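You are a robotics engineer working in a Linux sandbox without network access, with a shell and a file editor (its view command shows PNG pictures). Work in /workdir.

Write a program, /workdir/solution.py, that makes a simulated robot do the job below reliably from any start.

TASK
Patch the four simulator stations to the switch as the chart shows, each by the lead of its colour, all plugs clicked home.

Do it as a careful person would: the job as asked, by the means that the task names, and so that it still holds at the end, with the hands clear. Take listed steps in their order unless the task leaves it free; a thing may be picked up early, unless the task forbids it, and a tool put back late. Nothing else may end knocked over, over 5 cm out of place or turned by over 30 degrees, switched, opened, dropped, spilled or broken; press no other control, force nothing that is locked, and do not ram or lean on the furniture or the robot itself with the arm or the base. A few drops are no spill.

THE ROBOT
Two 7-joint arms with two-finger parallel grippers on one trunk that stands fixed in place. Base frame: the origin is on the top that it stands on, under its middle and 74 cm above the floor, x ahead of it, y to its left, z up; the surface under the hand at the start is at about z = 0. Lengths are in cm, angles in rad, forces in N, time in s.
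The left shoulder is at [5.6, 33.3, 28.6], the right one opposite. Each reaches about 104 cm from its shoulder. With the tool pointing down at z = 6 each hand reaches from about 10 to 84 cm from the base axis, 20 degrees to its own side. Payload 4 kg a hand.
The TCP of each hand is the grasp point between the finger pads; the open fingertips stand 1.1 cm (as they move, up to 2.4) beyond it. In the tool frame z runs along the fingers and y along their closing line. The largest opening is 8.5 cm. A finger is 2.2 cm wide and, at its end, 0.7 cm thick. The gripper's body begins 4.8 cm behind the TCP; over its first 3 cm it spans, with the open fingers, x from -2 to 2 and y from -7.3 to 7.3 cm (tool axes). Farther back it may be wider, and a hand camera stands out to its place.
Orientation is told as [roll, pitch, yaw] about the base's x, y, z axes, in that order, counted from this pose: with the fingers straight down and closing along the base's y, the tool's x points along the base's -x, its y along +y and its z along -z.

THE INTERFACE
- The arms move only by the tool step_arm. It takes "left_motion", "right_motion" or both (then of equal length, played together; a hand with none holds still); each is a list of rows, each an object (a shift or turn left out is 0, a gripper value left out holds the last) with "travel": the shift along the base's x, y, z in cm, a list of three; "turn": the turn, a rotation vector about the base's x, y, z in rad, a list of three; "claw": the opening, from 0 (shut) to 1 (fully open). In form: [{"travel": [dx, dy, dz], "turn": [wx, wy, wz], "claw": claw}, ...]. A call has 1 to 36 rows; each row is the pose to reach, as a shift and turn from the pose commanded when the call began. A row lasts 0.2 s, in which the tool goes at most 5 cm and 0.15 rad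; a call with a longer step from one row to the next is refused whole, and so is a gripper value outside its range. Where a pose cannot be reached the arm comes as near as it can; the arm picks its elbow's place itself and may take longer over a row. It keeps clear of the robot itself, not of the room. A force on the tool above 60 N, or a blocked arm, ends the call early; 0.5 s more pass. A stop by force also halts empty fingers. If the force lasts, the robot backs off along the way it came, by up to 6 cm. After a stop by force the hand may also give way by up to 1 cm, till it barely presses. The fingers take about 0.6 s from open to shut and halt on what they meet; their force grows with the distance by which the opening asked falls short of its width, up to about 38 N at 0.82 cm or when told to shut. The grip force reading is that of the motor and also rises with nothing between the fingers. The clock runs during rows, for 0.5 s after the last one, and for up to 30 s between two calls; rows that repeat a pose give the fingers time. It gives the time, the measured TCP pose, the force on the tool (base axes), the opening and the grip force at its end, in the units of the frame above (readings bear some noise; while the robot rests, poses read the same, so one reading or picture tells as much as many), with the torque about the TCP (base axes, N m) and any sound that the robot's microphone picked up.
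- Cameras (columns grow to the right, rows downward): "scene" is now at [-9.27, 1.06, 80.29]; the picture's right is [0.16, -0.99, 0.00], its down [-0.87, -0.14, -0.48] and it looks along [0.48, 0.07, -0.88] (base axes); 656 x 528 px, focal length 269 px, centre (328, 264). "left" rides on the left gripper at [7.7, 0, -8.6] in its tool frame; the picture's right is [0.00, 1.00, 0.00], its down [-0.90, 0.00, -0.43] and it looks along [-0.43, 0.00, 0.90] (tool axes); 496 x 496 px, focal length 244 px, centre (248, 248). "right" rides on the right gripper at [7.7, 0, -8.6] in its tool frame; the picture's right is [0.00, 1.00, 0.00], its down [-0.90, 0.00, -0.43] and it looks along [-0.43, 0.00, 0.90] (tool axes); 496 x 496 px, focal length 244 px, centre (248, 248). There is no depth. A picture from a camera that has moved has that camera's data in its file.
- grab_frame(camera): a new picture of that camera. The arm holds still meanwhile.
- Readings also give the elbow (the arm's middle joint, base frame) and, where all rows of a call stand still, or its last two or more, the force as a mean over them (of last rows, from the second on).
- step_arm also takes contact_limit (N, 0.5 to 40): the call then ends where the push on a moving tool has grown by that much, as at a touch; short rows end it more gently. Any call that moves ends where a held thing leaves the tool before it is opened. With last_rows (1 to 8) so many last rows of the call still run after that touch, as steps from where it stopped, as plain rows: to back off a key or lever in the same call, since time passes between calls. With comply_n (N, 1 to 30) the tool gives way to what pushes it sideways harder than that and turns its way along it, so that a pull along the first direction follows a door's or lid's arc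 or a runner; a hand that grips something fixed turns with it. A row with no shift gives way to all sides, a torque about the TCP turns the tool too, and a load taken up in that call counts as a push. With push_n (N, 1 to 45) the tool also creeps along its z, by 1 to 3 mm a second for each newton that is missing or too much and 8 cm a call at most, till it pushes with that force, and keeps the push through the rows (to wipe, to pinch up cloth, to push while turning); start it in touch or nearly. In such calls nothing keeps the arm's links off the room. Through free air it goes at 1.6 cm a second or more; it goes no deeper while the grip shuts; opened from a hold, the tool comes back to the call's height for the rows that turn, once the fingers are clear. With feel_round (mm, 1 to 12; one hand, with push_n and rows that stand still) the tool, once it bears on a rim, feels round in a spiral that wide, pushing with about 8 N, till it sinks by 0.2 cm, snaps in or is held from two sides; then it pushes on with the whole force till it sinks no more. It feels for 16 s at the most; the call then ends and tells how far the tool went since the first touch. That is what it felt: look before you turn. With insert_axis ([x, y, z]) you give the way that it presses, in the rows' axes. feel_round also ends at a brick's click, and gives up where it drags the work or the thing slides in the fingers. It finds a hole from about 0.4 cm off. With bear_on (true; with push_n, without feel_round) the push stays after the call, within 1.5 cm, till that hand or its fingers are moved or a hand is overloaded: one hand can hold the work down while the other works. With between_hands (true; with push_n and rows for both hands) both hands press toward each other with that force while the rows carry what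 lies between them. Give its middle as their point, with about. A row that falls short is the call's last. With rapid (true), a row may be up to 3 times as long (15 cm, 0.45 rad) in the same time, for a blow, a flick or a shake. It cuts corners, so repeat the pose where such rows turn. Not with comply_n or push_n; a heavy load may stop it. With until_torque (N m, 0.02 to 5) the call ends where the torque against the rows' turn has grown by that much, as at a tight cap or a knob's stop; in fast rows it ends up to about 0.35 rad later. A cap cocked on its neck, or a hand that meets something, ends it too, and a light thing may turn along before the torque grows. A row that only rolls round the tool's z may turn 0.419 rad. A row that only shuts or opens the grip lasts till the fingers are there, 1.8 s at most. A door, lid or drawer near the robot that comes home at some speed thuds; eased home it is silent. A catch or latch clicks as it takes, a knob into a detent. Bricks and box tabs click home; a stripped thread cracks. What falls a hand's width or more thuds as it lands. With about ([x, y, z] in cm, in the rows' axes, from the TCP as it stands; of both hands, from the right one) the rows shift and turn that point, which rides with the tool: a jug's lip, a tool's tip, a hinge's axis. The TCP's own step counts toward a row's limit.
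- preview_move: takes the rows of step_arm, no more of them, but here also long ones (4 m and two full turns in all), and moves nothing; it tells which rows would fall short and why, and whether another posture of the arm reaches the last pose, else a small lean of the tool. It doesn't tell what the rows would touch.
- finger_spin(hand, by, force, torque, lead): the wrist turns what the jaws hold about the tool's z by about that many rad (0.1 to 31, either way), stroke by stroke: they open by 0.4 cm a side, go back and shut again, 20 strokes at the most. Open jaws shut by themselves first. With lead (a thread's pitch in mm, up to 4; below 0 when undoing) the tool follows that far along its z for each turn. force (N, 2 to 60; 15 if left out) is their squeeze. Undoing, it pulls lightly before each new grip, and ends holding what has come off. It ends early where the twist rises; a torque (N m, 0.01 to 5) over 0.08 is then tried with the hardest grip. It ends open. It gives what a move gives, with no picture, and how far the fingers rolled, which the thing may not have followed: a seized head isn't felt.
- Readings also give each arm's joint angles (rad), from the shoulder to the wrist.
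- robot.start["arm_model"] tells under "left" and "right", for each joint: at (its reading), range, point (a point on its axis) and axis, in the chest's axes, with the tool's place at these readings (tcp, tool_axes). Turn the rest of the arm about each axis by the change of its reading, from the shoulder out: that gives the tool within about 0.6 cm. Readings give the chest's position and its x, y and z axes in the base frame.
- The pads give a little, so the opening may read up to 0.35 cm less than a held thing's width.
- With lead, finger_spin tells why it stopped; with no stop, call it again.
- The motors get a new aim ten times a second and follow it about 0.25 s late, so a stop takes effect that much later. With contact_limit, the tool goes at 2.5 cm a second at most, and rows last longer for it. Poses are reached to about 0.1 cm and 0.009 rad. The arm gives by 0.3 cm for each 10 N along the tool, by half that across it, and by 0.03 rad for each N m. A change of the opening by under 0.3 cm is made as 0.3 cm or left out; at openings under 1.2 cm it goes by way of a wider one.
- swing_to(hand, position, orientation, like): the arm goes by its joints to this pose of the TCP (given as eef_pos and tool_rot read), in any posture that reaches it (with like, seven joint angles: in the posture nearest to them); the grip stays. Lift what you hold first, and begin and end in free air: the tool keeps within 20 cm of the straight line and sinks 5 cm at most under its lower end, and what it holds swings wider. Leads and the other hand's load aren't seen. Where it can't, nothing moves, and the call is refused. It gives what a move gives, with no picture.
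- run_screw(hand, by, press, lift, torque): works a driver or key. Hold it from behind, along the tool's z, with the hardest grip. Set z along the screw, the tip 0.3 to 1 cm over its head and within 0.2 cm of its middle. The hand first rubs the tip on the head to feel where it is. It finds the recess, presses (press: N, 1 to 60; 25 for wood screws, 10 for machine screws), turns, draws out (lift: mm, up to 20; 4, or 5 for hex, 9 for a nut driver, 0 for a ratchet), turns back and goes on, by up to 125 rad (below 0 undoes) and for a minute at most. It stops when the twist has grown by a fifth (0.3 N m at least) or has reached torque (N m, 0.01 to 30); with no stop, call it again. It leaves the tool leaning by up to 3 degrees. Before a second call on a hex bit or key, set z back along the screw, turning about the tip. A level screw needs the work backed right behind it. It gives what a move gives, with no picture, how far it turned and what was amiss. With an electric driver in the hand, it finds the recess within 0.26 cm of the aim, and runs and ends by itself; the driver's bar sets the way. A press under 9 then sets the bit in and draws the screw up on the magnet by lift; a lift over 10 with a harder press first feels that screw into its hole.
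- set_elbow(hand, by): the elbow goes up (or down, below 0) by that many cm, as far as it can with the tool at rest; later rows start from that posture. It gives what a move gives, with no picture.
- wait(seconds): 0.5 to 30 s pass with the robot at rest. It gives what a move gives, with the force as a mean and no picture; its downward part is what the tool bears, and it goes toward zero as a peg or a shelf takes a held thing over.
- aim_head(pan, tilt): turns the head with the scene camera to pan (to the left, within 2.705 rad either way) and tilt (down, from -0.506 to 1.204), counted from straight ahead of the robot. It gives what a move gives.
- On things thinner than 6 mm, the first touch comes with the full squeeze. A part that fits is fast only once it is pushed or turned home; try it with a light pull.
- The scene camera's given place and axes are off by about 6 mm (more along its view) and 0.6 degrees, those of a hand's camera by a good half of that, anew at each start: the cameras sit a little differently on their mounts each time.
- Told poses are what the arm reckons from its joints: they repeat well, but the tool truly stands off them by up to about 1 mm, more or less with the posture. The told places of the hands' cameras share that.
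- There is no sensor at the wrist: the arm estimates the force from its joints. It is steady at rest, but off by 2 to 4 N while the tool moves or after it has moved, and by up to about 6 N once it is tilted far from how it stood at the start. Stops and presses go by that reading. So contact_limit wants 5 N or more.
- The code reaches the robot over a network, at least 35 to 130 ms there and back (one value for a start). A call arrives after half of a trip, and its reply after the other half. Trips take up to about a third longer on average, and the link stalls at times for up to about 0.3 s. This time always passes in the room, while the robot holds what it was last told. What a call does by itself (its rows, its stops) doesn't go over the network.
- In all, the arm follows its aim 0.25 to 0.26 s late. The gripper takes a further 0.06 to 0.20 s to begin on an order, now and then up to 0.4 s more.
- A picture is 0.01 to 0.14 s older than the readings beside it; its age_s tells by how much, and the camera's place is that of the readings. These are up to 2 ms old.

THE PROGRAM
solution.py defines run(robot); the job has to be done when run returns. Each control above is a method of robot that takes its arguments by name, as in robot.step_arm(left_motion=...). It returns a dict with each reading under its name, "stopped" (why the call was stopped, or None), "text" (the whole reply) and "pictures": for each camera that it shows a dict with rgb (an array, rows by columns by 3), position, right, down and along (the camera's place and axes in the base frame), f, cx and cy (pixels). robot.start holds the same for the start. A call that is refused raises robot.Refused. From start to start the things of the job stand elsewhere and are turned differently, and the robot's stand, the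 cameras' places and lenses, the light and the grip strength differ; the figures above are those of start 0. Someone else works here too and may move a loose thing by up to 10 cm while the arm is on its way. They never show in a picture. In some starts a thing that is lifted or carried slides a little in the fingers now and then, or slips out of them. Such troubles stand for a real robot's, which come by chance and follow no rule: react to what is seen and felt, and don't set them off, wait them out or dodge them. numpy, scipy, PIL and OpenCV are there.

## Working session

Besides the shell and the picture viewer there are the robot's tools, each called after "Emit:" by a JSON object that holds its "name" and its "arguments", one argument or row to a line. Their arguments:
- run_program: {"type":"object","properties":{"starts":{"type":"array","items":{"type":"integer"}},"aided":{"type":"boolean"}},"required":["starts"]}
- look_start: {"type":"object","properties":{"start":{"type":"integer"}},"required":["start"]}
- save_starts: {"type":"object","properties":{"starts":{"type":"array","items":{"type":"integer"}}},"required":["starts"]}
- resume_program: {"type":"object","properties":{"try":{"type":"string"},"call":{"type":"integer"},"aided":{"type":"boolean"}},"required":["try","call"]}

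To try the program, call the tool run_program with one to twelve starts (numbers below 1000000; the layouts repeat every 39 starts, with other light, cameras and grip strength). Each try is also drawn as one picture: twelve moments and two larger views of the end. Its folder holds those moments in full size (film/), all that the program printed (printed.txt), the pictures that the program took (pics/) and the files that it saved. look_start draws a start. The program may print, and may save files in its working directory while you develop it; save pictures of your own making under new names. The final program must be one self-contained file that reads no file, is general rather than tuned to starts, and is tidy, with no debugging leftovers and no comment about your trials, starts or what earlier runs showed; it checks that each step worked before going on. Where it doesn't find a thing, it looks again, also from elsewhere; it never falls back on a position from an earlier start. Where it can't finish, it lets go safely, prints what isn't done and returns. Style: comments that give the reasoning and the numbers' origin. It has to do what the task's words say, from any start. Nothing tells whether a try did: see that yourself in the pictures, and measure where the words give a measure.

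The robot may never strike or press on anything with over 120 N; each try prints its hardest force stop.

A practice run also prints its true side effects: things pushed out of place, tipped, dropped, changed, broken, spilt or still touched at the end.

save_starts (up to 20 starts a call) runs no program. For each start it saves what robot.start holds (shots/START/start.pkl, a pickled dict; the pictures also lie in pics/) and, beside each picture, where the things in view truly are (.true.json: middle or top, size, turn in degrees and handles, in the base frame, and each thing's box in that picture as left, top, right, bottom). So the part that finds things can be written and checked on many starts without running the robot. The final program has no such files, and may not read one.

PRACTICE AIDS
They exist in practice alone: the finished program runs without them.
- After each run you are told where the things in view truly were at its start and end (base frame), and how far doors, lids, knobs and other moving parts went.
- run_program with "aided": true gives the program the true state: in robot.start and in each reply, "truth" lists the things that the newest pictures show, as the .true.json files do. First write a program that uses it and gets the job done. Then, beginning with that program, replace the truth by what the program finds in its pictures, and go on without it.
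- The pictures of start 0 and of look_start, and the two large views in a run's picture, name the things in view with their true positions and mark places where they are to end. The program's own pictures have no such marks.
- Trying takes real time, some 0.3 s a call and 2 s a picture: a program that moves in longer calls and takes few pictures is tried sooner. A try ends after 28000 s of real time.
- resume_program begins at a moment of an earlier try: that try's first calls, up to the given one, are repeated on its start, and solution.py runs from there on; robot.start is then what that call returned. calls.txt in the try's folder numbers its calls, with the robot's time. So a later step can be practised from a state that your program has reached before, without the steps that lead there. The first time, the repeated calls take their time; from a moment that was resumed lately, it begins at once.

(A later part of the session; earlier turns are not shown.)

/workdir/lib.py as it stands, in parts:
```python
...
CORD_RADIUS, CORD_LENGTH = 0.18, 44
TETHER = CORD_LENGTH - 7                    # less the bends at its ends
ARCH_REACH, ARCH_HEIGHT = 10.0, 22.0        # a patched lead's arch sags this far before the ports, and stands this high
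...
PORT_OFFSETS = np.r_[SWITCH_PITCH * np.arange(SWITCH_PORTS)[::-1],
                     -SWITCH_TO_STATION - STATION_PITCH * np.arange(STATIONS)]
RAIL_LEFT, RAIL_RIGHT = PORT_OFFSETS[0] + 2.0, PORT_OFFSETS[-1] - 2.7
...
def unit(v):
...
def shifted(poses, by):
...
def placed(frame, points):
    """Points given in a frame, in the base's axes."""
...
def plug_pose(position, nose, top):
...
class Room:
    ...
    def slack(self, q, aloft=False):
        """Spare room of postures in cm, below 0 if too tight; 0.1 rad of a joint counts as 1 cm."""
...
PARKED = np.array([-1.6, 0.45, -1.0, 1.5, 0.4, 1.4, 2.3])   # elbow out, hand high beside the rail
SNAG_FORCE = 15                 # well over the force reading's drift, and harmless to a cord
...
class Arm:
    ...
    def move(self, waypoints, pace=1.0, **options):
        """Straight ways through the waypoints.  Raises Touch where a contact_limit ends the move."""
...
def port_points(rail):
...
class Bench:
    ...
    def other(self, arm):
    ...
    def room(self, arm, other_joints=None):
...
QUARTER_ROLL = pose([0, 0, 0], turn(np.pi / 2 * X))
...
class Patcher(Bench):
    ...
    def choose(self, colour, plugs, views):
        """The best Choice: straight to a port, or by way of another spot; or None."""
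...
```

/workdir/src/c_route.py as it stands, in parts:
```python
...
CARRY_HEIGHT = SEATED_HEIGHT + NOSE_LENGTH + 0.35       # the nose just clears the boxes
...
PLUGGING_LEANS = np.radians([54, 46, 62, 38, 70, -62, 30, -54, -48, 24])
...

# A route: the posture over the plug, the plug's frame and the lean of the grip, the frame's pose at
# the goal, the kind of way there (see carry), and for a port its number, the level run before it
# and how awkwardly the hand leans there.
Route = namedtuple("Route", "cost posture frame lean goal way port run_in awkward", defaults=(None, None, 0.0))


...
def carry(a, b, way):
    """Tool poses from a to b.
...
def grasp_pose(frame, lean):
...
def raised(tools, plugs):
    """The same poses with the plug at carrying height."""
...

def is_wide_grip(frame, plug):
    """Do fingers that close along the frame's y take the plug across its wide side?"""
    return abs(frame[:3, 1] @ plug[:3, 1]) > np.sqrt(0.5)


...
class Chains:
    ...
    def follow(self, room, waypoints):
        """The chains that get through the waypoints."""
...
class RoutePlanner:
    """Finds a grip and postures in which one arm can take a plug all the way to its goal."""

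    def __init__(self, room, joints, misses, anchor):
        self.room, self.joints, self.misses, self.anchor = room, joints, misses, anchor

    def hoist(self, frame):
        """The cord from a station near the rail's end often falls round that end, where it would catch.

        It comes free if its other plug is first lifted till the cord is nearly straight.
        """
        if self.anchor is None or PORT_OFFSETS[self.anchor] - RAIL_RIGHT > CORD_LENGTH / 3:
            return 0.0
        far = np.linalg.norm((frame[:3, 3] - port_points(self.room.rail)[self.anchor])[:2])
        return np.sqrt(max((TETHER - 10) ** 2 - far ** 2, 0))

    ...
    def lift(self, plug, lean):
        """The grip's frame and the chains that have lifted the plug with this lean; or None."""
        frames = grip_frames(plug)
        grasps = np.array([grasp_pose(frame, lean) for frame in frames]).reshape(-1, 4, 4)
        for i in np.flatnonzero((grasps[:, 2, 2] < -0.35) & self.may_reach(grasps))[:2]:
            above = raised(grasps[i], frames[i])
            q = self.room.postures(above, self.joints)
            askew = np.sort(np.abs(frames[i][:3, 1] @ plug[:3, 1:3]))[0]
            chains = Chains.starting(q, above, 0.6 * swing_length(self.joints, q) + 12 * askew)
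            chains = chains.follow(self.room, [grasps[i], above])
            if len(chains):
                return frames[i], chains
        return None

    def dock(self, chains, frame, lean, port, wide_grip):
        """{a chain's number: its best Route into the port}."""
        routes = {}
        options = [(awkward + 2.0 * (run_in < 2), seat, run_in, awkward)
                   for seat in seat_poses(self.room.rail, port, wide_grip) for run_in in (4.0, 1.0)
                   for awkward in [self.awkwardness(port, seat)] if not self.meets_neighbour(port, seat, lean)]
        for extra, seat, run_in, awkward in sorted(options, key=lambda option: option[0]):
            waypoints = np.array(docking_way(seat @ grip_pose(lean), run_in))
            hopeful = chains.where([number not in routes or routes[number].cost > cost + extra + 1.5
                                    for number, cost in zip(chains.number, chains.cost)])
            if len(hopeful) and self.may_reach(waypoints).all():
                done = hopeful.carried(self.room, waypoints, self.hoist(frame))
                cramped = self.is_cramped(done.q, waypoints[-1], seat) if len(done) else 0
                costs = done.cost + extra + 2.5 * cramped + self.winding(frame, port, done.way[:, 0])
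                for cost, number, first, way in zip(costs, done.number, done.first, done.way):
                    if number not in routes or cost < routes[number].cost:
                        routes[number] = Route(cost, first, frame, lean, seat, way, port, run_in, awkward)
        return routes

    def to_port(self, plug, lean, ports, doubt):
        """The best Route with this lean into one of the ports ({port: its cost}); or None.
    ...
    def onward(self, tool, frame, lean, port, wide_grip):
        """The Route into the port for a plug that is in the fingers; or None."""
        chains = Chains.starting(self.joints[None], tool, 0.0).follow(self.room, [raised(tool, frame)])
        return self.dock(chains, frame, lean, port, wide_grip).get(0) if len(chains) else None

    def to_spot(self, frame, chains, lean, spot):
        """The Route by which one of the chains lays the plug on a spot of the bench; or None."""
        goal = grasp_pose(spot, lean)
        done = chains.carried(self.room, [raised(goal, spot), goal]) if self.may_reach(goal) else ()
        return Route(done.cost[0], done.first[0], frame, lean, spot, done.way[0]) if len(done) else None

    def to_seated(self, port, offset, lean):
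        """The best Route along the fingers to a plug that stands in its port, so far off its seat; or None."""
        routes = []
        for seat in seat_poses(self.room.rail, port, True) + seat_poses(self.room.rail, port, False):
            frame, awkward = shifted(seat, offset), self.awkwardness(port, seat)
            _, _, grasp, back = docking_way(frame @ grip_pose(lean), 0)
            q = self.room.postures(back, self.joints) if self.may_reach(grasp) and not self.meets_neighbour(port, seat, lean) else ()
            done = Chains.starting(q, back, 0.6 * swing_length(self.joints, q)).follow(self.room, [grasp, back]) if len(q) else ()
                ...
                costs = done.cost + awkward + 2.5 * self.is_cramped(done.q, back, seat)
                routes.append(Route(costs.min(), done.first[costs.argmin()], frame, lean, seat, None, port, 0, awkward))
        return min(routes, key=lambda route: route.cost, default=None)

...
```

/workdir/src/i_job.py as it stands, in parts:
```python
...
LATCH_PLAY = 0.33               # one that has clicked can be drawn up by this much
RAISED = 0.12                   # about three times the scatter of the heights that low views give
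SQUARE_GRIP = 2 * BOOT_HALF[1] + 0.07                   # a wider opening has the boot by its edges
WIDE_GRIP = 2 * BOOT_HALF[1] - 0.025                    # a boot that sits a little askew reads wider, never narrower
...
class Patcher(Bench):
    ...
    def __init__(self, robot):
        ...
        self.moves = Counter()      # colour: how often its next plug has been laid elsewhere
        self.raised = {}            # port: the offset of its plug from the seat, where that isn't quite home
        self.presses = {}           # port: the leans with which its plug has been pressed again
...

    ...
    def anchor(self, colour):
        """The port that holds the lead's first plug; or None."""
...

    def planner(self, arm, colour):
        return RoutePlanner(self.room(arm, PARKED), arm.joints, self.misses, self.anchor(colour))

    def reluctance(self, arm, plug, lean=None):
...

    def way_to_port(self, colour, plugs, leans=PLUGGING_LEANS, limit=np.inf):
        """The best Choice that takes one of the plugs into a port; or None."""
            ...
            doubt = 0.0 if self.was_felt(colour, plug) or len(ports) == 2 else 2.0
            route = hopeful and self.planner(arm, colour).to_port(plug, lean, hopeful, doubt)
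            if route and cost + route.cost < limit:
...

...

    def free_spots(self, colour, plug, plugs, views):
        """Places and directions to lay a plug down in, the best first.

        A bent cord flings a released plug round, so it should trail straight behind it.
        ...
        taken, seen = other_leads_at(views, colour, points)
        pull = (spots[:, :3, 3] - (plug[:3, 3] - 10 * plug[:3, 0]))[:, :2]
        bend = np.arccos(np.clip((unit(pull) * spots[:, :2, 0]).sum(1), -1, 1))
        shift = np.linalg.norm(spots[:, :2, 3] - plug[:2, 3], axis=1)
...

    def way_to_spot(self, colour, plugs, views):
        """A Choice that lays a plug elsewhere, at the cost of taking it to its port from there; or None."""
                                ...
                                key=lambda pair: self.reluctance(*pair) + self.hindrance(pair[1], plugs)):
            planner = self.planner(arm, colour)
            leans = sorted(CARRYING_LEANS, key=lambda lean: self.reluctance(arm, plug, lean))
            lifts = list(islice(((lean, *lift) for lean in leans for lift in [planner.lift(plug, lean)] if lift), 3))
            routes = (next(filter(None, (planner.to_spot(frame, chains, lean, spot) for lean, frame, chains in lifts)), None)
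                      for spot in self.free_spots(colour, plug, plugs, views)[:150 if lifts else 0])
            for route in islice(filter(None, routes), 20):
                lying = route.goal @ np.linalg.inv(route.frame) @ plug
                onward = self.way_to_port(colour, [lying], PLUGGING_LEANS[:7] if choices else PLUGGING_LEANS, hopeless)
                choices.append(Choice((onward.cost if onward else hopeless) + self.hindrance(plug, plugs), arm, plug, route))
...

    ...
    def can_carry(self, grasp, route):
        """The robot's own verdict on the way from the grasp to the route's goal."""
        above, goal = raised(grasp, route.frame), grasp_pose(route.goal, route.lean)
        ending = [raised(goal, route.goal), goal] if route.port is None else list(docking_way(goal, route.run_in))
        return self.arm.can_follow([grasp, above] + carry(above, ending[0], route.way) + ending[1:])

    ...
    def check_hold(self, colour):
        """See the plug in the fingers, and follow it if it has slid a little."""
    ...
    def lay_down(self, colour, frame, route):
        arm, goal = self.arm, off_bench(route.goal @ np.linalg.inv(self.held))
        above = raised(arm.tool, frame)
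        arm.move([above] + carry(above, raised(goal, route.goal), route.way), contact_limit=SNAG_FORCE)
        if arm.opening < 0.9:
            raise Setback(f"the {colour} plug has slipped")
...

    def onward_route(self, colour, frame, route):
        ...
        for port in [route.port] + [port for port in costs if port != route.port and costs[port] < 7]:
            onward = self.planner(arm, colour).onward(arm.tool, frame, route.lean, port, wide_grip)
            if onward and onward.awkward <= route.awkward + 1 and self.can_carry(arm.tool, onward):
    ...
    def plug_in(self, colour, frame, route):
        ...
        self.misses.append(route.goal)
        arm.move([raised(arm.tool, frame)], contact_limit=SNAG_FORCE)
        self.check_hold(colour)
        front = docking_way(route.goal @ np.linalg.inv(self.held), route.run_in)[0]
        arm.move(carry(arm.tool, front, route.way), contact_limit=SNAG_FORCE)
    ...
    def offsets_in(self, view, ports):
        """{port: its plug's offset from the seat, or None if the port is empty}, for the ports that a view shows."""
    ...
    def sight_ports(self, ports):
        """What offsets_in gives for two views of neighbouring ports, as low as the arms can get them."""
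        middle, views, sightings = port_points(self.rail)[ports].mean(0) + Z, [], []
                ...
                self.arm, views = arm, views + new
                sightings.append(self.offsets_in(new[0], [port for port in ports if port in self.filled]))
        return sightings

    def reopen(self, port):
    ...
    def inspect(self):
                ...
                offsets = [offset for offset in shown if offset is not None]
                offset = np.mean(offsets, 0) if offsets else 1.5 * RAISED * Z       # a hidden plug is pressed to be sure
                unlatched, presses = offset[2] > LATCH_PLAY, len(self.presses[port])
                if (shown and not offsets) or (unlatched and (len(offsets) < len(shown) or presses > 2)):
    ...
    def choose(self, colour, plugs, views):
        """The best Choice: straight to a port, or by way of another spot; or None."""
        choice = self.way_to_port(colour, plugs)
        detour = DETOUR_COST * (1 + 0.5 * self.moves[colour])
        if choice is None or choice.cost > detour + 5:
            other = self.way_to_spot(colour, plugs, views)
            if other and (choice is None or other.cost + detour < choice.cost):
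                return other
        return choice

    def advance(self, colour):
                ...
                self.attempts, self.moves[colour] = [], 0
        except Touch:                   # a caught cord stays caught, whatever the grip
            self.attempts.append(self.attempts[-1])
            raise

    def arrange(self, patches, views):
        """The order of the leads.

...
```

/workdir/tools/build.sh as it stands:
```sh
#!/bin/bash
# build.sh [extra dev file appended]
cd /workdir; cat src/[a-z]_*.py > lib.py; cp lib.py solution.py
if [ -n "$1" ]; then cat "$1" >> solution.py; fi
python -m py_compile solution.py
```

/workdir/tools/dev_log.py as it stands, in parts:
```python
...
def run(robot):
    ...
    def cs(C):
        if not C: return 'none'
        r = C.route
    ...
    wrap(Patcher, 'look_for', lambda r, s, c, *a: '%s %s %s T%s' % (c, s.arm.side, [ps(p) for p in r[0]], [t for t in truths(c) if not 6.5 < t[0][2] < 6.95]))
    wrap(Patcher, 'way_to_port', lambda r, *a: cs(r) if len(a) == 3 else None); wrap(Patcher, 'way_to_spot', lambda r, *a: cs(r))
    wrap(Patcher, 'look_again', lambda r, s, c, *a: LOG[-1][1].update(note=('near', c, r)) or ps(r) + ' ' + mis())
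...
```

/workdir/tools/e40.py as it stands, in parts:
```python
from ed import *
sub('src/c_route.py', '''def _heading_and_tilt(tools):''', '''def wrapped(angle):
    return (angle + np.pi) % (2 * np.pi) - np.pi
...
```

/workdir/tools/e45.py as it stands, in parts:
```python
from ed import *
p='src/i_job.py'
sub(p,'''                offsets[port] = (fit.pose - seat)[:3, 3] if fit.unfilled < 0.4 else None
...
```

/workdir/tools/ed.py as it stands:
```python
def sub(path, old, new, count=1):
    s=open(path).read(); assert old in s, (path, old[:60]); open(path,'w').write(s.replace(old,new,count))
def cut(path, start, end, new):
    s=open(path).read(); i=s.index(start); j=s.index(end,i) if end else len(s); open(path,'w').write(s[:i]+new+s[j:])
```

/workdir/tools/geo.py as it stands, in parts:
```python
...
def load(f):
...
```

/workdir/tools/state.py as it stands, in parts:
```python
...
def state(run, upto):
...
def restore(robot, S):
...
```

```bash
cd /workdir; cat src/b_plan.py | sed -n 95,224p
```

```text
def gap_to_boxes(rail, points):
    local = (points - rail[:3, 3]) @ rail[:3, :3]
    return _gap_to_box(local, (-BOX_FRONT, RAIL_RIGHT, -9), (BOX_BACK, RAIL_LEFT, BOX_TOP))


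class Room:
    """What an arm has to keep clear of: bench, boxes, chart, wall, mast and the other arm."""

    # Foot, bracket and pole of the head's mast, from hand camera pictures.
    MAST = np.array([(0, 0, 2, 5.2), (2.8, 0, 8, 3.2)]
                    + [(-1.5 - 0.15 * h, 0, 10 + h, 3.2) for h in range(0, 70, 5)])

    def __init__(self, rail, chart, filled_ports, linkage, other_linkage, other_joints):
        self.rail, self.chart, self.linkage, self.filled = rail, chart, linkage, list(filled_ports)
        other = np.c_[other_linkage.balls(other_joints[None])[0], BALL_RADII + 1.0][COARSE_BALLS]
        self.robot = np.vstack([self.MAST, other_linkage.column, other])
        self.plugs = np.array([(0, PORT_OFFSETS[i], BOX_TOP + h, r) for i in filled_ports
                               for h, r in ((0.8, 0.7), (1.7, 0.7), (2.8, 0.45))])

    def gaps(self, points, aloft=False):
        """Distance to the nearest thing; aloft, loose and plugged cords count as well."""
        local = (points - self.rail[:3, 3]) @ self.rail[:3, :3]
        y, z = local[..., 1], local[..., 2]
        chart = np.maximum((points - self.chart[:3, 3]) @ self.chart[:3, 2], z - CHART_HEIGHT - 1.5)
        # Other people's things, up to 13 cm tall, begin a hand's length beside the rail.
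        clutter = np.maximum((z + y - RAIL_RIGHT + 13) * 0.7, z - 13)
        wall = self.rail[0, 3] + WALL_BEHIND - points[..., 0]
        gaps = [z - 6 * aloft, chart - 2 * aloft, wall, clutter, gap_to_boxes(self.rail, points) - 3 * aloft,
                gap_to_balls(points, self.robot) - 1.5 * aloft]
        if len(self.plugs):
            gaps.append(gap_to_balls(local, self.plugs))
            if aloft:
                gaps.append(_gap_to_box(local, (-8, RAIL_RIGHT, 0), (20, RAIL_LEFT, ARCH_HEIGHT)))
        return np.min(gaps, 0)

    def hand_fits(self, tools):
        points = HAND_BALLS[:, :3] @ np.swapaxes(tools[..., :3, :3], -1, -2) + tools[..., None, :3, 3]
        return (self.gaps(points) > (BALL_RADII + BALL_MARGINS)[:len(HAND_BALLS)]).all(-1)

    def wrist_fits(self, points):
        return self.gaps(points) > LINK_RADII[0] + 1

    def slack(self, q, aloft=False):
        """Spare room of postures in cm, below 0 if too tight; 0.1 rad of a joint counts as 1 cm."""
        points = self.linkage.balls(q)
        gaps = self.gaps(points, aloft) - BALL_RADII - BALL_MARGINS
        own = gap_to_balls(points[:, :HAND_AND_WRIST], self.linkage.column) - BALL_RADII[:HAND_AND_WRIST] - 1
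        # The hand works close to things by design: where it fits, its room doesn't rank postures.
        hand = gaps[:, :len(HAND_BALLS)].min(1)
        in_front = points[:, :HAND_AND_WRIST, 0].min(1) + 15            # what is behind the robot hasn't been seen
        return np.min([np.where(hand < 0, hand, np.inf), gaps[:, len(HAND_BALLS):].min(1), own.min(1), in_front,
                       10 * self.linkage.joint_slack(q)], 0)

    def trace(self, q, waypoints, least=np.inf, grace=0.0):
        """Follow straight ways through the waypoints; gives the end postures and the least slack (plus grace)."""
        q = q.copy()
        least = least + np.zeros(len(q))
        last = self.linkage.forward(q)[0]
        for waypoint in waypoints:
            waypoint = np.broadcast_to(waypoint, last.shape)
            alive = np.flatnonzero(least > 0)
            count = steps_between(last[alive], waypoint[alive], 3.5, 0.2) if len(alive) else 0
            for k in range(1, count + 1):
                goal = blend(last[alive], waypoint[alive], k / count)
                change, _ = self.linkage.step(q[alive], goal)
                touch_up, _ = self.linkage.step(q[alive] + change, goal)
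                q[alive] += change + touch_up
                # A joint that has to race means a way too near to a singular posture.
                calm = 10 * (0.6 - np.abs(change).max(1) - 3 * np.abs(touch_up).max(1))
                least[alive] = np.min([least[alive], self.slack(q[alive]) + grace, calm], 0)
                alive = alive[least[alive] > 0]
                if not len(alive):
                    break
            last = waypoint
        return q, least

    def postures(self, goal, near):
        """The distinct postures that reach a pose with room to spare."""
        q, found = self.linkage.solve(goal, np.vstack([near, self.linkage.seeds]))
        kept = []
        for posture in q[found & (self.slack(q) > 0)]:
            if all(np.abs(posture - other).max() > 0.25 for other in kept):
                kept.append(posture)
        return np.array(kept).reshape(-1, 7)

    def swing_is_clear(self, a, b):
        """For pairs of postures: is the straight way of the joints free, or no tighter than its ends?"""
        a, b = np.broadcast_arrays(np.atleast_2d(a), np.atleast_2d(b))
        count = int(np.abs(b - a).max() / 0.1) + 2
        way = (a[:, None] + np.linspace(0, 1, count)[:, None] * (b - a)[:, None]).reshape(-1, 7)
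        clear = True
        for aloft in (False, True):
            slack = self.slack(way, aloft).reshape(len(a), count)
            clear &= (slack >= np.minimum(slack[:, [0, -1]].min(1, keepdims=True), 0) - 0.05).all(1)
        return clear

    def swings(self, a, b, variant=0):
        """Postures to swing through from a to b, or None; each variant above 0 gives another detour."""
        if not variant and self.swing_is_clear(a, b)[0]:
            return [b]
        rng = np.random.default_rng(variant)
        vias = a + rng.uniform(0, 1, (900, 7)) * (b - a) + rng.normal(size=(900, 7)) * rng.uniform(0.1, 1, (900, 1))
        vias = vias[self.slack(vias, aloft=True) > 0.5 + variant]
        tips = self.linkage.forward(np.vstack([a, b, vias]))[0][:, :3, 3]
        detours = np.linalg.norm(tips[2:, None] - tips[:2], axis=2).sum(1)
        vias = vias[np.argsort(swing_length(a, vias) + swing_length(vias, b) + 0.03 * detours)]
        firsts, lasts = [], []
        for batch in _batches(vias):
            first, last = self.swing_is_clear(a, batch), self.swing_is_clear(batch, b)
            if (first & last).any():
                return [batch[first & last][0], b]
            firsts += list(batch[first])
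            lasts += list(batch[last])
        pairs = sorted(product(firsts[:40], lasts[:40]), key=lambda pair: swing_length(*pair))
        for batch in _batches(np.array(pairs[:400])):
            clear = self.swing_is_clear(batch[:, 0], batch[:, 1])
            if clear.any():
                return [*batch[clear][0], b]
        return None


def _batches(items, size=25):
    return (items[i:i + size] for i in range(0, len(items), size))


def swing_length(a, b):
    """The slowest joint sets a swing's time; the shoulder's joints count more, as they sweep more room."""
    change = np.abs(b - a)
    return change.max(-1) + 0.3 * change[..., :4].sum(-1)
```

```bash
cd /workdir; for s in 162 163 166 167 172 174 177 182 183 186 157 187; do echo -n "$s: "; grep "offsets_in.* {5" runs/044_start$s/log.txt | awk '{printf "%s ", $3}'; grep -c "PRESSED" runs/044_start$s/log.txt; done; grep -h "offsets_in.* {0" runs/044_start1*/log.txt | cut -c1-150 | awk '{$1="";$2="";$3="";$4="";print}' | sed 's/\[[-0-9.]*, //g; s/\]//g' | paste - - | head -30; sed -n 88,100p runs/044_start157/log.txt | cut -c1-200;  sed -n 168,178p runs/044_start186/log.txt | cut -c1-200
```

```text
162: 0
163: v93 v94 v97 v98 v101 v102 2
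166: v119 v120 v125 v126 1
167: v165 v166 v169 v170 v173 v174 2
172: v185 v186 v189 v190 v193 v194 3
174: v92 v93 v96 v97 1
177: v103 v104 v107 v108 v109 v110 3
182: v144 v145 0
183: v147 v148 0
186: v95 v96 v101 v102 v105 v106 2
157: v136 v137 0
187: v133 v134 0
    right el27 {0: 0.03, 1: 0.01, 2: 0.0, 4: -0.02} (0.3s)	    right el21 {0: 0.04, 1: 0.0, 2: 0.02, 4: -0.01} (0.3s)
    right el29 {0: 0.04, 1: -0.05, 2: 0.0, 4: 0.04} (0.2s)	    left el57 {0: 0.06, 1: 0.06, 2: 0.0, 4: -0.2} (0.2s)
    right el29 {0: 0.03, 1: -0.05, 2: 0.0, 4: 0.03} (0.2s)	    left el57 {0: 0.03, 1: 0.02, 2: 0.0, 4: -0.24} (0.2s)
    right el32 {0: 0.0, 1: -0.03, 2: 0.02, 4: 0.0} (0.3s)	    left el57 {0: 0.05, 1: 0.01, 2: 0.0, 4: -0.21} (0.2s)
    right el29 {0: 0.13, 1: 0.0, 2: 0.05, 4: -0.16} (0.2s)	    right el40 {0: 0.18, 1: 0.0, 2: 0.07, 4: -0.19} (0.2s)
    right el31 {0: 0.1, 1: -0.04, 2: 0.02, 4: 0.0} (0.3s)	    right el40 {0: 0.1, 1: 0.0, 2: 0.04, 4: -0.22} (0.2s)
    right el30 {0: 0.06, 1: -0.09, 2: 0.03, 4: 0.0} (0.3s)	    left el56 {0: 0.04, 1: -0.04, 2: 0.02, 4: -0.27} (0.2s)
    right el30 {0: 0.04, 1: -0.09, 2: 0.02, 4: -0.03} (0.4s)	    left el56 {0: 0.05, 1: -0.05, 2: 0.06, 4: -0.2} (0.3s)
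    right el32 {0: 0.03, 1: -0.07, 2: 0.02, 4: 0.0} (0.4s)	    left el56 {0: 0.07, 1: 0.0, 2: 0.07, 4: -0.22} (0.3s)
    right el30 {0: 0.09, 1: -0.06, 2: 0.0, 4: -0.07} (0.3s)	    right el41 {0: 0.12, 1: -0.03, 2: 0.0, 4: -0.14} (0.3s)
    right el30 {0: 0.13, 1: -0.05, 2: 0.0, 4: -0.1} (0.3s)	    right el41 {0: 0.15, 1: -0.04, 2: 0.0, 4: -0.07} (0.2s)
    right el30 {0: 0.08, 1: -0.05, 2: 0.0, 4: -0.08} (0.3s)	    right el41 {0: 0.13, 1: -0.02, 2: 0.0, 4: -0.11} (0.3s)
    left el35 {0: None, 1: -0.11, 2: 0.01, 4: -0.01} (0.2s)	    right el29 {0: 0.0, 1: -0.04, 2: 0.13, 4: 0.23} (0.2s)
    right el29 {0: 0.01, 1: -0.07, 2: 0.01, 4: -0.04} (0.2s)	    right el34 {0: 0.21, 1: -0.11, 2: -0.06, 4: 0.0} (0.3s)
    right el31 {0: 0.11, 1: -0.0, 2: 0.03, 4: -0.01} (0.3s)	    left el54 {0: 0.23, 1: 0.1, 2: -0.04, 4: -0.07} (0.2s)
    right el31 {0: 0.05, 1: -0.0, 2: -0.06, 4: 0.0} (0.3s)	    left el57 {0: 0.0, 1: 0.07, 2: 0.08, 4: -0.18} (0.3s)
    right el31 {0: 0.04, 1: 0.0, 2: -0.07, 4: 0.0} (0.3s)	    left el57 {0: 0.0, 1: 0.05, 2: 0.04, 4: -0.21} (0.2s)
    left el22 {0: 0.0, 1: -0.02, 2: 0.05, 4: -0.06} (0.2s)	    right el37 {0: 0.06, 1: 0.02, 2: 0.0, 4: -0.18} (0.3s)
    right el29 {0: 0.03, 1: -0.02, 2: -0.02, 4: 0.0} (0.2s)	    right el41 {0: 0.09, 1: 0.03, 2: 0.0, 4: -0.02} (0.3s)
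    right el31 {0: 0.07, 1: -0.04, 2: 0.04, 4: -0.03} (0.2s)	    left el56 {0: 0.19, 1: 0.0, 2: 0.08, 4: -0.17} (0.2s)
    right el31 {0: 0.16, 1: -0.02, 2: 0.05, 4: -0.06} (0.2s)	    left el56 {0: 0.15, 1: 0.0, 2: 0.0, 4: -0.24} (0.2s)
    right el31 {0: 0.11, 1: 0.0, 2: 0.04, 4: -0.02} (0.3s)	    left el56 {0: 0.11, 1: 0.0, 2: 0.06, 4: -0.18} (0.2s)
    left el28 {0: -0.02, 1: 0.05, 2: -0.05, 4: 0.0} (0.3s)	    left el26 {0: 0.0, 1: 0.1, 2: 0.01, 4: -0.02} (0.3s)
 552.7 #241 v62 SETBACK in onward_route : the fingers closed to 1.48 cm, not squarely on the red boot  mis 0.17/0.14
 554.9 #243 v62     step_arm {'contact_limit': 8} stopped in row 3 (left hand): the force on the tool changed by as much as was asked; the commanded pose now lies on the row's line, as far along as th
 564.3 #247 v62 withdraw to [27.33 14.79 16.6 ] (0.0s)
 574.6 #254 v65 look_for red left ['[30.66 12.21  0.65] nose[-0.09 -1.   -0.  ] roll0'] T[] (2.3s)
 574.6 #254 v65 way_to_port left plug[31. 12.] port 2 lean 24 roll 0.00 cost 18.6 [-0.  1.] way[-3.04  0.    0.  ] (2.7s)
 574.6 #254 v65 way_to_spot left plug[31. 12.] port None lean 80 roll 0.00 cost 11.6 [23.2  13.31  0.65] nose[-0.71 -0.71  0.  ] roll0 way[-0.69  0.    0.  ] (3.1s)
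 592.8 #260 v66 look_again [30.55 12.17  0.69] nose[-0.12 -0.99 -0.  ] roll0 mis 0.18/0.14 (0.8s)
 596.7 #262 v67 look_again [30.53 12.15  0.71] nose[-0.12 -0.99 -0.  ] roll0 mis 0.18/0.14 (0.9s)
 600.0 #264 v67     step_arm {} stopped in row 1 (left hand): the force on the tool passed its limit at 60 N (the readings are from after the stop); the commanded pose is now the measured one [] ['F[0
 600.0 #264 v67 grip w 1.48 tip[ 0.49 -0.    0.99] lean24.3 (1.9s)
 601.2 #265 v67 SETBACK in onward_route : as it is held, the red plug can't reach a port  mis 0.18/0.14
 613.2 #271 v67 withdraw to [27.21 22.86 10.33] (0.0s)
 624.4 #279 v70 look_for red left ['[30.26 10.78  0.69] nose[-0.15 -0.98 -0.12] roll-0'] T[] (1.4s)
 802.1 #370 v94 release seat[-1.  0.] z[ 0.82 -0.01 -0.57] (0.0s)
 803.4 #372 v95 offsets_in left el21 {5: [0.06, 0.0], 6: [0.04, 0.06], 7: [0.09, 0.01], 8: [0.05, -0.02]} (0.3s)
 807.8 #374 v96 offsets_in left el35 {5: None, 6: [0.08, 0.02], 7: [0.08, -0.02], 8: [-0.01, -0.04]} (0.3s)
 829.9 #383 v97 offsets_in right el31 {0: [-0.03, 0.07], 1: [0.08, -0.04], 2: [0.15, 0.04], 4: [0.06, -0.03]} (0.2s)
 850.0 #391 v98 offsets_in left el56 {0: [-0.01, 0.19], 1: [0.09, 0.0], 2: [0.16, 0.08], 4: [0.0, -0.17]} (0.2s)
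 850.0 #391 v98 inspect filled [0, 1, 2, 4, 5, 6, 7, 8] raised {0: array([ 0.  , -0.02,  0.13])} (2.1s)
 862.5 #396 v98     step_arm {} stopped in row 1 (left hand): the force on the tool passed its limit at 62 N (the readings are from after the stop); the commanded pose is now the measured one [] ['F[-
 875.3 #400 v98 withdraw to [36.78 38.86 26.04] (0.0s)
 875.3 #400 v98 release seat[0. 1.] z[ 0.   -0.81 -0.59] (0.0s)
 875.3 #400 v98 press_again PRESSED 0 [ 0.   -0.02  0.13] (0.6s)
 893.2 #407 v99 offsets_in right el31 {0: [-0.12, 0.16], 1: [0.06, -0.02], 2: [0.0, 0.05], 4: [0.05, -0.06]} (0.2s)
```

```bash
cd /workdir; for r in 037_start26 040_start63 037_start25 040_start53 042_start103; do echo == $r; grep -E "onward_route port|SETBACK in (plug_in|lay_down)|DONE|pulled|contact_limit': 15" runs/$r/log.txt | grep -B2 -A3 "SETBACK in plug_in" | sed 's/stopped in row/row/; s/the force on the tool changed.*got//; s/step_arm {.contact_limit.: 15}//' | grep -v "SETBACK\|^--" | cut -c1-130 | head -14; done
```

```text
== 037_start26
1412.6 #596 v144 onward_route port 8 seat[-1.  0.] run 1.0 way[4.51 0.7  0.  ] (0.1s)
1425.8 #600 v145      row 14 (right hand):  [] ['F[2.3 4.9 0. ] at[37.9  -5.76 10.9 ] w1.40']
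1495.7 #627 v150 onward_route port 8 seat[-1.  0.] run 4.0 way[-2.77  0.7   0.  ] (0.1s)
1524.4 #641 v153 push_home DONE purple 8 (0.2s)
== 040_start63
 736.2 #333 v84 onward_route port 8 seat[-0. -1.] run 4.0 way[0.44 0.   0.  ] (0.1s)
 749.3 #336 v85      row 14 (right hand):  [] ['F[-2.3  7.4 -2. ] at[36.4  -5.41 10.64] w1.29']
 927.5 #406 v101 onward_route port 8 seat[-1. -0.] run 4.0 way[-1.02  0.    0.  ] (0.0s)
 965.5 #419 v104 push_home DONE purple 8 (0.3s)
== 037_start25
 640.2 #291 v71 onward_route port 0 seat[0. 1.] run 4.0 way[-0.6  -0.7  14.32] (0.1s)
 649.1 #294 v72      row 5 (left hand):  [] ['F[ 3.5 -4.5 -7.9] at[30.21  0.59 20.41] w1.27']
 786.3 #340 v82 onward_route port 0 seat[0. 1.] run 4.0 way[-0.14  0.   24.44] (0.0s)
 793.9 #343 v83      row 4 (left hand):  [] ['F[ 1.7 -5.3 -4.3] at[34.3   5.25 17.29] w1.27']
1013.9 #426 v101 onward_route port 0 seat[-1.  0.] run 4.0 way[ 0.77  0.   18.96] (0.1s)
1057.1 #442 v104 push_home DONE yellow 0 (0.3s)
1091.3 #461 v109 onward_route port 4 seat[-1.  0.] run 4.0 way[-1.87  0.7   0.  ] (0.1s)
== 040_start53
 553.1 #254 v65 onward_route port 0 seat[-0.  1.] run 4.0 way[-0.55 -0.7  14.52] (0.1s)
 562.5 #257 v66      row 5 (left hand):  [] ['F[ 1.6 -7.2 -6.5] at[30.77  4.37 21.57] w1.29']
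 733.5 #323 v81 onward_route port 0 seat[-0.  1.] run 4.0 way[-0.42  0.   22.85] (0.1s)
 740.6 #326 v82      row 3 (left hand):  [] ['F[ 1.2 -8.4 -4. ] at[30.94 10.09 16.58] w1.29']
 805.0 #350 v87 onward_route port 0 seat[-0.  1.] run 4.0 way[-0.42  0.   22.88] (0.1s)
 812.1 #353 v88      row 3 (left hand):  [] ['F[ 1.4 -9.4 -4.3] at[30.99  9.9  16.52] w1.29']
 871.1 #375 v93 onward_route port 0 seat[-0.  1.] run 4.0 way[-0.43 -0.7   0.  ] (0.1s)
 884.8 #378 v94      None ['heard: pop'] ['F[-1.9 -0.5 -0.7] at[37.49 31.84 10.43] w1.33']
 899.4 #391 v96 push_home DONE yellow 0 (0.2s)
== 042_start103
 344.6 #164 v44 onward_route port 0 seat[-0.  1.] run 4.0 way[-0.57  0.   14.33] (0.1s)
 353.6 #167 v45      row 5 (left hand):  [] ['F[ 2.4 -5.4 -5.9] at[30.6   0.57 20.2 ] w1.31']
 424.4 #194 v50 onward_route port 0 seat[-0.  1.] run 4.0 way[-0.57  0.   14.34] (0.1s)
 433.7 #197 v51      row 5 (left hand):  [] ['F[ 1.3 -6.5 -6.7] at[30.6   0.64 20.66] w1.31']
 485.7 #219 v56 onward_route port 0 seat[-0.  1.] run 4.0 way[-0.58 -0.7  23.95] (0.1s)
 495.0 #222 v57      row 5 (left hand):  [] ['F[ 1.  -4.7 -6.3] at[30.52  1.38 20.74] w1.31']
 562.0 #245 v62      row 7 (left hand):  [] ['F[ 1.8 -5.4 -3.3] at[30.58  7.96 11.33] w1.28']
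 657.4 #283 v70 pull_cord pulled T[] (4.9s)
```

```bash
cd /workdir; cat > tools/e46.py <<'EOF'
from ed import *
p='src/c_route.py'
sub(p,'''# A route: the posture over the plug, the plug's frame and the lean of the grip, the frame's pose at
# the goal, the kind of way there (see carry), and for a port its number, the level run before it
# and how awkwardly the hand leans there.
Route = namedtuple("Route", "cost posture frame lean goal way port run_in awkward", defaults=(None, None, 0.0))
''','''# A route: the posture over the plug, the plug's frame and the lean of the grip, the points that it
# passes first (see freeing_loop), its pose at the goal, the kind of way there (see carry), and for
# a port its number, the level run before it and how awkwardly the hand leans there.
Route = namedtuple("Route", "cost posture frame lean loop goal way port run_in awkward", defaults=(None, None, 0.0))
''')
sub(p,'''def is_wide_grip(frame, plug):''','''def freeing_loop(rail, anchor):
    """Points to take a plug through whose cord has snagged on its way from the port that anchors it.

    Such a cord is hooked round the rail's nearer end, under the last box or behind the last plug.
    So the plug goes out past that end, up till the cord is nearly straight, and back over the anchor.
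    """
    start, points = PORT_OFFSETS[anchor], []
    ends = [end + 8 * side for end, side in ((RAIL_LEFT, 1), (RAIL_RIGHT, -1)) if abs(end - start) < CORD_LENGTH / 3]
    for y in ends + [start]:
        points += [(-ARCH_REACH, y, CARRY_HEIGHT)] * (y != start)
        points += [(-ARCH_REACH, y, CARRY_HEIGHT + np.sqrt(TETHER ** 2 - ARCH_REACH ** 2 - (y - start) ** 2))]
    return list(placed(rail, points))


def lifting_way(tool, frame, loop):
    """Tool poses that raise a gripped plug and take it through the loop's points, if any."""
    return [raised(tool, frame)] + [shifted(tool, point - frame[:3, 3]) for point in loop]


def is_wide_grip(frame, plug):''')
sub(p,'''    def __init__(self, room, joints, misses, anchor):
        self.room, self.joints, self.misses, self.anchor = room, joints, misses, anchor
''','''    def __init__(self, room, joints, misses, anchor, loop):
        self.room, self.joints, self.misses, self.anchor, self.loop = room, joints, misses, anchor, loop
''')
sub(p,'''        It comes free if its other plug is first lifted till the cord is nearly straight.
        """
        if self.anchor is None or PORT_OFFSETS''','''        It mostly comes free if its other plug is first lifted till the cord has little slack.
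        """
        if self.anchor is None or self.loop or PORT_OFFSETS''')
sub(p,'''            chains = chains.follow(self.room, [grasps[i], above])
''','''            chains = chains.follow(self.room, [grasps[i], *lifting_way(grasps[i], frames[i], self.loop)])
''')
sub(p,'''Route(cost, first, frame, lean, seat, way, port, run_in, awkward)''','''Route(cost, first, frame, lean, self.loop, seat, way, port, run_in, awkward)''')
sub(p,'''.follow(self.room, [raised(tool, frame)])
''','''.follow(self.room, lifting_way(tool, frame, self.loop))
''')
sub(p,'''frame, lean, spot, done.way[0])''','''frame, lean, self.loop, spot, done.way[0])''')
sub(p,'''frame, lean, seat, None, port, 0, awkward))''','''frame, lean, (), seat, None, port, 0, awkward))''')

p='src/i_job.py'
sub(p,'''RAISED = 0.12                   # about three times the scatter of the heights that low views give
''','''RAISED = 0.17                   # about three times the scatter of the heights that low views give
''')
sub(p,'''        self.raised = {}            # port''','''        self.snagged = set()        # the leads whose cords have held back the hand that carried their plug
        self.raised = {}            # port''')
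sub(p,'''    def planner(self, arm, colour):
        return RoutePlanner(self.room(arm, PARKED), arm.joints, self.misses, self.anchor(colour))
''','''    def planner(self, arm, colour, loop=()):
        return RoutePlanner(self.room(arm, PARKED), arm.joints, self.misses, self.anchor(colour), loop)
''')
sub(p,'''    def way_to_port(self, colour, plugs, leans=PLUGGING_LEANS, limit=np.inf):''','''    def way_to_port(self, colour, plugs, loop, leans=PLUGGING_LEANS, limit=np.inf):''')
sub(p,'''self.planner(arm, colour).to_port(''','''self.planner(arm, colour, loop).to_port(''')
sub(p,'''    def free_spots(self, colour, plug, plugs, views):
        """Places and directions to lay a plug down in, the best first.
''','''    def free_spots(self, colour, plug, plugs, views, cord_from):
        """Places and directions to lay a plug down in, the best first.
''')
sub(p,'''        pull = (spots[:, :3, 3] - (plug[:3, 3] - 10 * plug[:3, 0]))[:, :2]
''','''        pull = (spots[:, :3, 3] - cord_from)[:, :2]
''')
sub(p,'''    def way_to_spot(self, colour, plugs, views):''','''    def way_to_spot(self, colour, plugs, views, loop):''')
sub(p,'''            planner = self.planner(arm, colour)
''','''            planner = self.planner(arm, colour, loop)
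            cord_from = port_points(self.rail)[planner.anchor] if loop else plug[:3, 3] - 10 * plug[:3, 0]
''')
sub(p,'''self.free_spots(colour, plug, plugs, views)[''','''self.free_spots(colour, plug, plugs, views, cord_from)[''')
sub(p,'''self.way_to_port(colour, [lying], PLUGGING''','''self.way_to_port(colour, [lying], (), PLUGGING''')
sub(p,'''        above, goal = raised(grasp, route.frame), grasp_pose(route.goal, route.lean)
''','''        lifting, goal = lifting_way(grasp, route.frame, route.loop), grasp_pose(route.goal, route.lean)
''')
sub(p,'''[grasp, above] + carry(above, ending[0], route.way) + ending[1:])''','''[grasp] + lifting + carry(lifting[-1], ending[0], route.way) + ending[1:])''')
sub(p,'''        above = raised(arm.tool, frame)
        arm.move([above] + carry(above, raised(goal, route.goal), route.way), contact_limit=SNAG_FORCE)
''','''        lifting = lifting_way(arm.tool, frame, route.loop)
        arm.move(lifting + carry(lifting[-1], raised(goal, route.goal), route.way), contact_limit=SNAG_FORCE)
''')
sub(p,'''self.planner(arm, colour).onward(''','''self.planner(arm, colour, route.loop).onward(''')
sub(p,'''        arm.move([raised(arm.tool, frame)], contact_limit=SNAG_FORCE)
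        self.check_hold(colour)
''','''        arm.move(lifting_way(arm.tool, frame, route.loop), contact_limit=SNAG_FORCE)
        self.check_hold(colour)
''')
sub(p,'''        choice = self.way_to_port(colour, plugs)
''','''        anchor = self.anchor(colour)
        loop = freeing_loop(self.rail, anchor) if colour in self.snagged and anchor is not None else ()
        choice = self.way_to_port(colour, plugs, loop)
''')
sub(p,'''            other = self.way_to_spot(colour, plugs, views)
            if other and (choice is None or other.cost + detour < choice.cost):
                return other
        return choice
''','''            other = self.way_to_spot(colour, plugs, views, loop)
            if other and (choice is None or other.cost + detour < choice.cost):
                return other
        if choice is None:              # the loop is out of reach; a pull at the cord has to do instead
            self.snagged.discard(colour)
        return choice
''')
sub(p,'''        except Touch:                   # a caught cord stays caught, whatever the grip
            self.attempts.append(self.attempts[-1])
            raise
''','''        except Touch:                   # a caught cord stays caught, whatever the grip
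            self.attempts.append(self.attempts[-1])
            self.snagged.add(colour)
            raise
        self.snagged.discard(colour)
''')
sub(p,'''as low as the arms can get them."""''','''as low as the arms can get them; the lower first."""''')
sub(p,'''                sightings.append(self.offsets_in(new[0], [port for port in ports if port in self.filled]))
        return sightings
''','''                sightings.append((unit(new[0].camera[:3, 3] - middle)[2],
                                  self.offsets_in(new[0], [port for port in ports if port in self.filled])))
        return [offsets for _, offsets in sorted(sightings, key=lambda sighting: sighting[0])]
''')
sub(p,'''                offset = np.mean(offsets, 0) if offsets else 1.5 * RAISED * Z       # a hidden plug is pressed to be sure
''','''                offset = offsets[0] if offsets else 1.2 * RAISED * Z                # a hidden plug is pressed to be sure
''')
EOF
PYTHONPATH=tools python tools/e46.py && sed -i "s/cs(r) if len(a) == 3 else None/cs(r) if len(a) == 4 else None/; s/if not C: return 'none'/if not C: return 'none'\n        if C.route.loop: say('LOOP', np.array(C.route.loop).round().tolist())/" tools/dev_log.py && tools/build.sh tools/dev_log.py && cat tools/state.py; grep -n "Touch" src/*.py; sed -n '/^ 3[0-9][0-9]\./p' runs/042_start103/log.txt | cut -c1-150 | tail -22
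```

```text
# rebuild a Patcher's knowledge from a run's views and log
from vw import *
import re
def state(run, upto):
    s=int(run.split('start')[1]); V=views(run); L=open(f'/workdir/runs/{run}/log.txt').read()
    st=pickle.load(open(f'/workdir/shots/{s%39}/start.pkl','rb')); st['text']=''
    out=dict(mount={},rail={})
    for m in re.finditer(r'v(\d+) survey (\w+) \[\s*([\d.]+)\s+([\d.]+)',L):
        n=int(m.group(1)); vs=V[n-3:n]; side=m.group(2)
        out['mount'][side]=np.linalg.solve(vs[0].told,vs[0].camera) if False else None
        rail0=pose([float(m.group(3)),float(m.group(4)),0],np.eye(3))
        for v in vs: v.camera=v.told
        mount,rail=calibrate(vs,align_rail(vs[0],rail0)); out['mount'][side]=mount; out['rail'][side]=rail
    n=int(re.search(r'v(\d+) study_chart',L).group(1)); side=V[n-1].side
    out['chart']=locate_chart([v for v in V[:n] if v.side==side],out['rail'][side])
    out['filled']={int(m.group(3)):m.group(2) for m in re.finditer(r'#(\d+) v\d+ push_home DONE (\w+) (\d)',L) if int(m.group(1))<=upto}
    return st,V,out
APPLY='''
def restore(robot, S):
    P=Patcher(robot); P.chart=np.array(S['chart']); P.filled=dict(S['filled'])
    for a in P.arms: a.mount=np.array(S['mount'][a.side]); P.rail=a.rail=np.array(S['rail'][a.side])
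    P.presses={p:[] for p in P.filled}
    P.patches={'red':(2,5),'yellow':(0,6),'green':(4,7),'purple':(1,8)}
    P.last_seen={c:placed(P.rail,[-12,8 if c in('red','green') else -10,0]) for c in P.patches}
    return P
'''
exec(APPLY)
def lit(x): return {k:lit(v) for k,v in x.items()} if isinstance(x,dict) else (np.round(x,6).tolist() if isinstance(x,np.ndarray) else x)
if __name__=='__main__':
    # state.py RUN CALL 'python body using P' -> tools/x_resume.py (append after dev_log)
    st,V,S=state(sys.argv[1],int(sys.argv[2]))
    open('/workdir/tools/x_resume.py','w').write(APPLY+'STATE=%r\n'%lit(S)+'def _run(robot):\n    P=restore(robot,STATE)\n'+''.join('    '+l+'\n' for l in sys.argv[3].split('\n')))
src/a_head.py:53:class Touch(Setback):
src/d_arm.py:144:        """Straight ways through the waypoints.  Raises Touch where a contact_limit ends the move."""
src/d_arm.py:158:                raise (Touch if "as was asked" in stopped else Setback)(f"the {self.side} arm was {stopped}")
src/d_arm.py:166:        except Touch:
src/i_job.py:588:        except Touch:                   # a caught cord stays caught, whatever the grip
 317.3 #155 v42 look_for yellow left ['[29.77  2.04  0.73] nose[-0.53  0.85 -0.  ] roll90'] T[] (2.2s)
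 317.3 #155 v42 way_to_port left plug[30.  2.] port 0 lean -62 roll 0.00 cost 10.0 [-0.  1.] way[-0.55 -0.7  14.33] (6.1s)
 336.8 #159 v43 look_again [29.74  2.03  0.75] nose[-0.54  0.84  0.  ] roll90 mis 0.11/0.04 (0.8s)
 340.9 #161 v44 look_again [29.74  2.03  0.76] nose[-0.54  0.84  0.01] roll90 mis 0.11/0.06 (0.9s)
 344.6 #163 v44 grip w 1.31 tip[-0.03  0.    0.23] lean61.7 (1.7s)
 344.6 #164 v44 onward_route port 0 seat[-0.  1.] run 4.0 way[-0.57  0.   14.33] (0.1s)
 348.7 #166 v45 check_hold tip[-0.03  0.04  0.23] lean62.1 mis 0.12/0.09 at [29.43  2.56  9.13] T[] (0.1s)
 353.6 #167 v45     step_arm {'contact_limit': 15} stopped in row 5 (left hand): the force on the tool changed by as much as was asked; the commanded 
 353.6 #167 v45 SETBACK in plug_in : the left arm was stopped in row 5 (left hand): the force on the tool changed by as much as was asked; the command
 374.9 #173 v45 withdraw to [20.44  1.01 16.58] (0.0s)
 388.4 #181 v48 look_for yellow left ['[29.82  2.11  0.88] nose[-0.51  0.85 -0.1 ] roll90'] T[] (1.1s)
 388.4 #181 v48 way_to_port left plug[30.  2.] port 0 lean 62 roll -0.00 cost 11.7 [-0.  1.] way[-0.54 -0.7  14.34] (5.1s)
```

```bash
cd /workdir/tools; cat > t_loop.py <<'EOF'
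from state import *
import time
np.set_printoptions(precision=2,suppress=True,linewidth=200)
class R: pass
for run,call,vi,col,pls in (('044_start162',464,110,'purple',[((30.03,6.17,.63),(.38,-.92,0),0),((25.63,3.35,.68),(0,-1,0),0),((30.02,7.41,1.21),(-.37,-.89,-.28),0),((17,13,.7),(-.95,.3,0),1)]),('042_start103',181,48,'yellow',[((29.8,2.1,.75),(-.51,.85,0),1),((31,9,.65),(0,1,0),0)])):
    st,V,S=state(run,call); r=R(); r.start=st; P=restore(r,S)
    JL=pickle.load(open(f'/workdir/runs/{run}/joints.pkl','rb'))
    for a in P.arms: a.joints=np.array([j[2][a.side] for j in JL if j[0]<=call and j[2][a.side] is not None][-1])
    P.arm=P.arms[1]
    for pos,nose,nar in pls:
        nose=unit(np.array(nose,float)); top=unit(Z-nose[2]*nose); pl=plug_pose(pos,nose,top)
        if nar: pl=pl@QUARTER_ROLL
        P.snagged={col}; t=time.time(); C=P.choose(col,[pl],V[vi-3:vi])
        if C is None: print('none',time.time()-t); continue
        q=C.route; print(run,pos,C.arm.side,'cost %.1f'%C.cost,'port',q.port,'lean %.0f'%np.degrees(q.lean),'goal',q.goal[:3,3],q.goal[:3,0],'way',q.way,'loop',np.array(q.loop).round().tolist(),'%.1fs'%(time.time()-t))
EOF
python t_loop.py
```

```text
Traceback (most recent call last):
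  File "/workdir/tools/t_loop.py", line 13, in <module>
    P.snagged={col}; t=time.time(); C=P.choose(col,[pl],V[vi-3:vi])
                                      ~~~~~~~~^^^^^^^^^^^^^^^^^^^^^
  File "/workdir/lib.py", line 2086, in choose
    loop = freeing_loop(self.rail, anchor) if colour in self.snagged and anchor is not None else ()
           ~~~~~~~~~~~~^^^^^^^^^^^^^^^^^^^
  File "/workdir/lib.py", line 445, in freeing_loop
    points += [(-ARCH_REACH, y, CARRY_HEIGHT)] * (y != start)
              ~~~~~~~~~~~~~~~~~~~~~~~~~~~~~~~~~^~~~~~~~~~~~~~
TypeError: can't multiply sequence by non-int of type 'numpy.bool'
```

```bash
cd /workdir; cat > tools/e47.py <<'EOF'
from ed import *
p='src/c_route.py'
cut(p,'''    start, points = PORT_OFFSETS[anchor], []
''','''    return list(placed(rail, points))''','''    start = PORT_OFFSETS[anchor]
    ends = [end + 8 * side for end, side in ((RAIL_LEFT, 1), (RAIL_RIGHT, -1)) if abs(end - start) < CORD_LENGTH / 3]
    points = [(-ARCH_REACH, y, CARRY_HEIGHT) for y in ends]
    points += [(-ARCH_REACH, y, CARRY_HEIGHT + np.sqrt(TETHER ** 2 - ARCH_REACH ** 2 - (y - start) ** 2)) for y in ends + [start]]
''')
EOF
PYTHONPATH=tools python tools/e47.py; sed -n '/^def freeing_loop/,/^def lifting_way/p' src/c_route.py; tools/build.sh tools/dev_log.py; cd tools; python t_loop.py
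```

```text
def freeing_loop(rail, anchor):
    """Points to take a plug through whose cord has snagged on its way from the port that anchors it.

    Such a cord is hooked round the rail's nearer end, under the last box or behind the last plug.
    So the plug goes out past that end, up till the cord is nearly straight, and back over the anchor.
    """
    start = PORT_OFFSETS[anchor]
    ends = [end + 8 * side for end, side in ((RAIL_LEFT, 1), (RAIL_RIGHT, -1)) if abs(end - start) < CORD_LENGTH / 3]
    points = [(-ARCH_REACH, y, CARRY_HEIGHT) for y in ends]
    points += [(-ARCH_REACH, y, CARRY_HEIGHT + np.sqrt(TETHER ** 2 - ARCH_REACH ** 2 - (y - start) ** 2)) for y in ends + [start]]
    return list(placed(rail, points))


def lifting_way(tool, frame, loop):
044_start162 (30.03, 6.17, 0.63) right cost 6.4 port None lean 118 goal [25.28 10.11  0.65] [-0.71 -0.71  0.  ] way [-1.28  0.    0.  ] loop [[27.0, 34.0, 9.0], [27.0, 34.0, 42.0], [27.0, 21.0, 45.0]] 2.5s
044_start162 (25.63, 3.35, 0.68) left cost 11.8 port 8 lean 54 goal [ 36.83 -13.17   7.44] [ 0.  0. -1.] way [-1.65  0.    0.  ] loop [[27.0, 34.0, 9.0], [27.0, 34.0, 42.0], [27.0, 21.0, 45.0]] 2.6s
044_start162 (30.02, 7.41, 1.21) left cost 11.0 port 8 lean 46 goal [ 36.83 -13.17   7.44] [ 0.  0. -1.] way [-1.11  0.    0.  ] loop [[27.0, 34.0, 9.0], [27.0, 34.0, 42.0], [27.0, 21.0, 45.0]] 1.4s
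none 2.6593542098999023
042_start103 (29.8, 2.1, 0.75) right cost 15.3 port 0 lean 38 goal [41.83 24.45  7.44] [ 0.  0. -1.] way [1.03 0.   0.  ] loop [[32.0, -24.0, 9.0], [32.0, -24.0, 37.0], [32.0, -2.0, 45.0]] 5.7s
042_start103 (31, 9, 0.65) left cost 17.1 port None lean 100 goal [30.25  3.28  0.65] [-0.92  0.38  0.  ] way [1.18 0.   0.  ] loop [[32.0, -24.0, 9.0], [32.0, -24.0, 37.0], [32.0, -2.0, 45.0]] 2.7s
```

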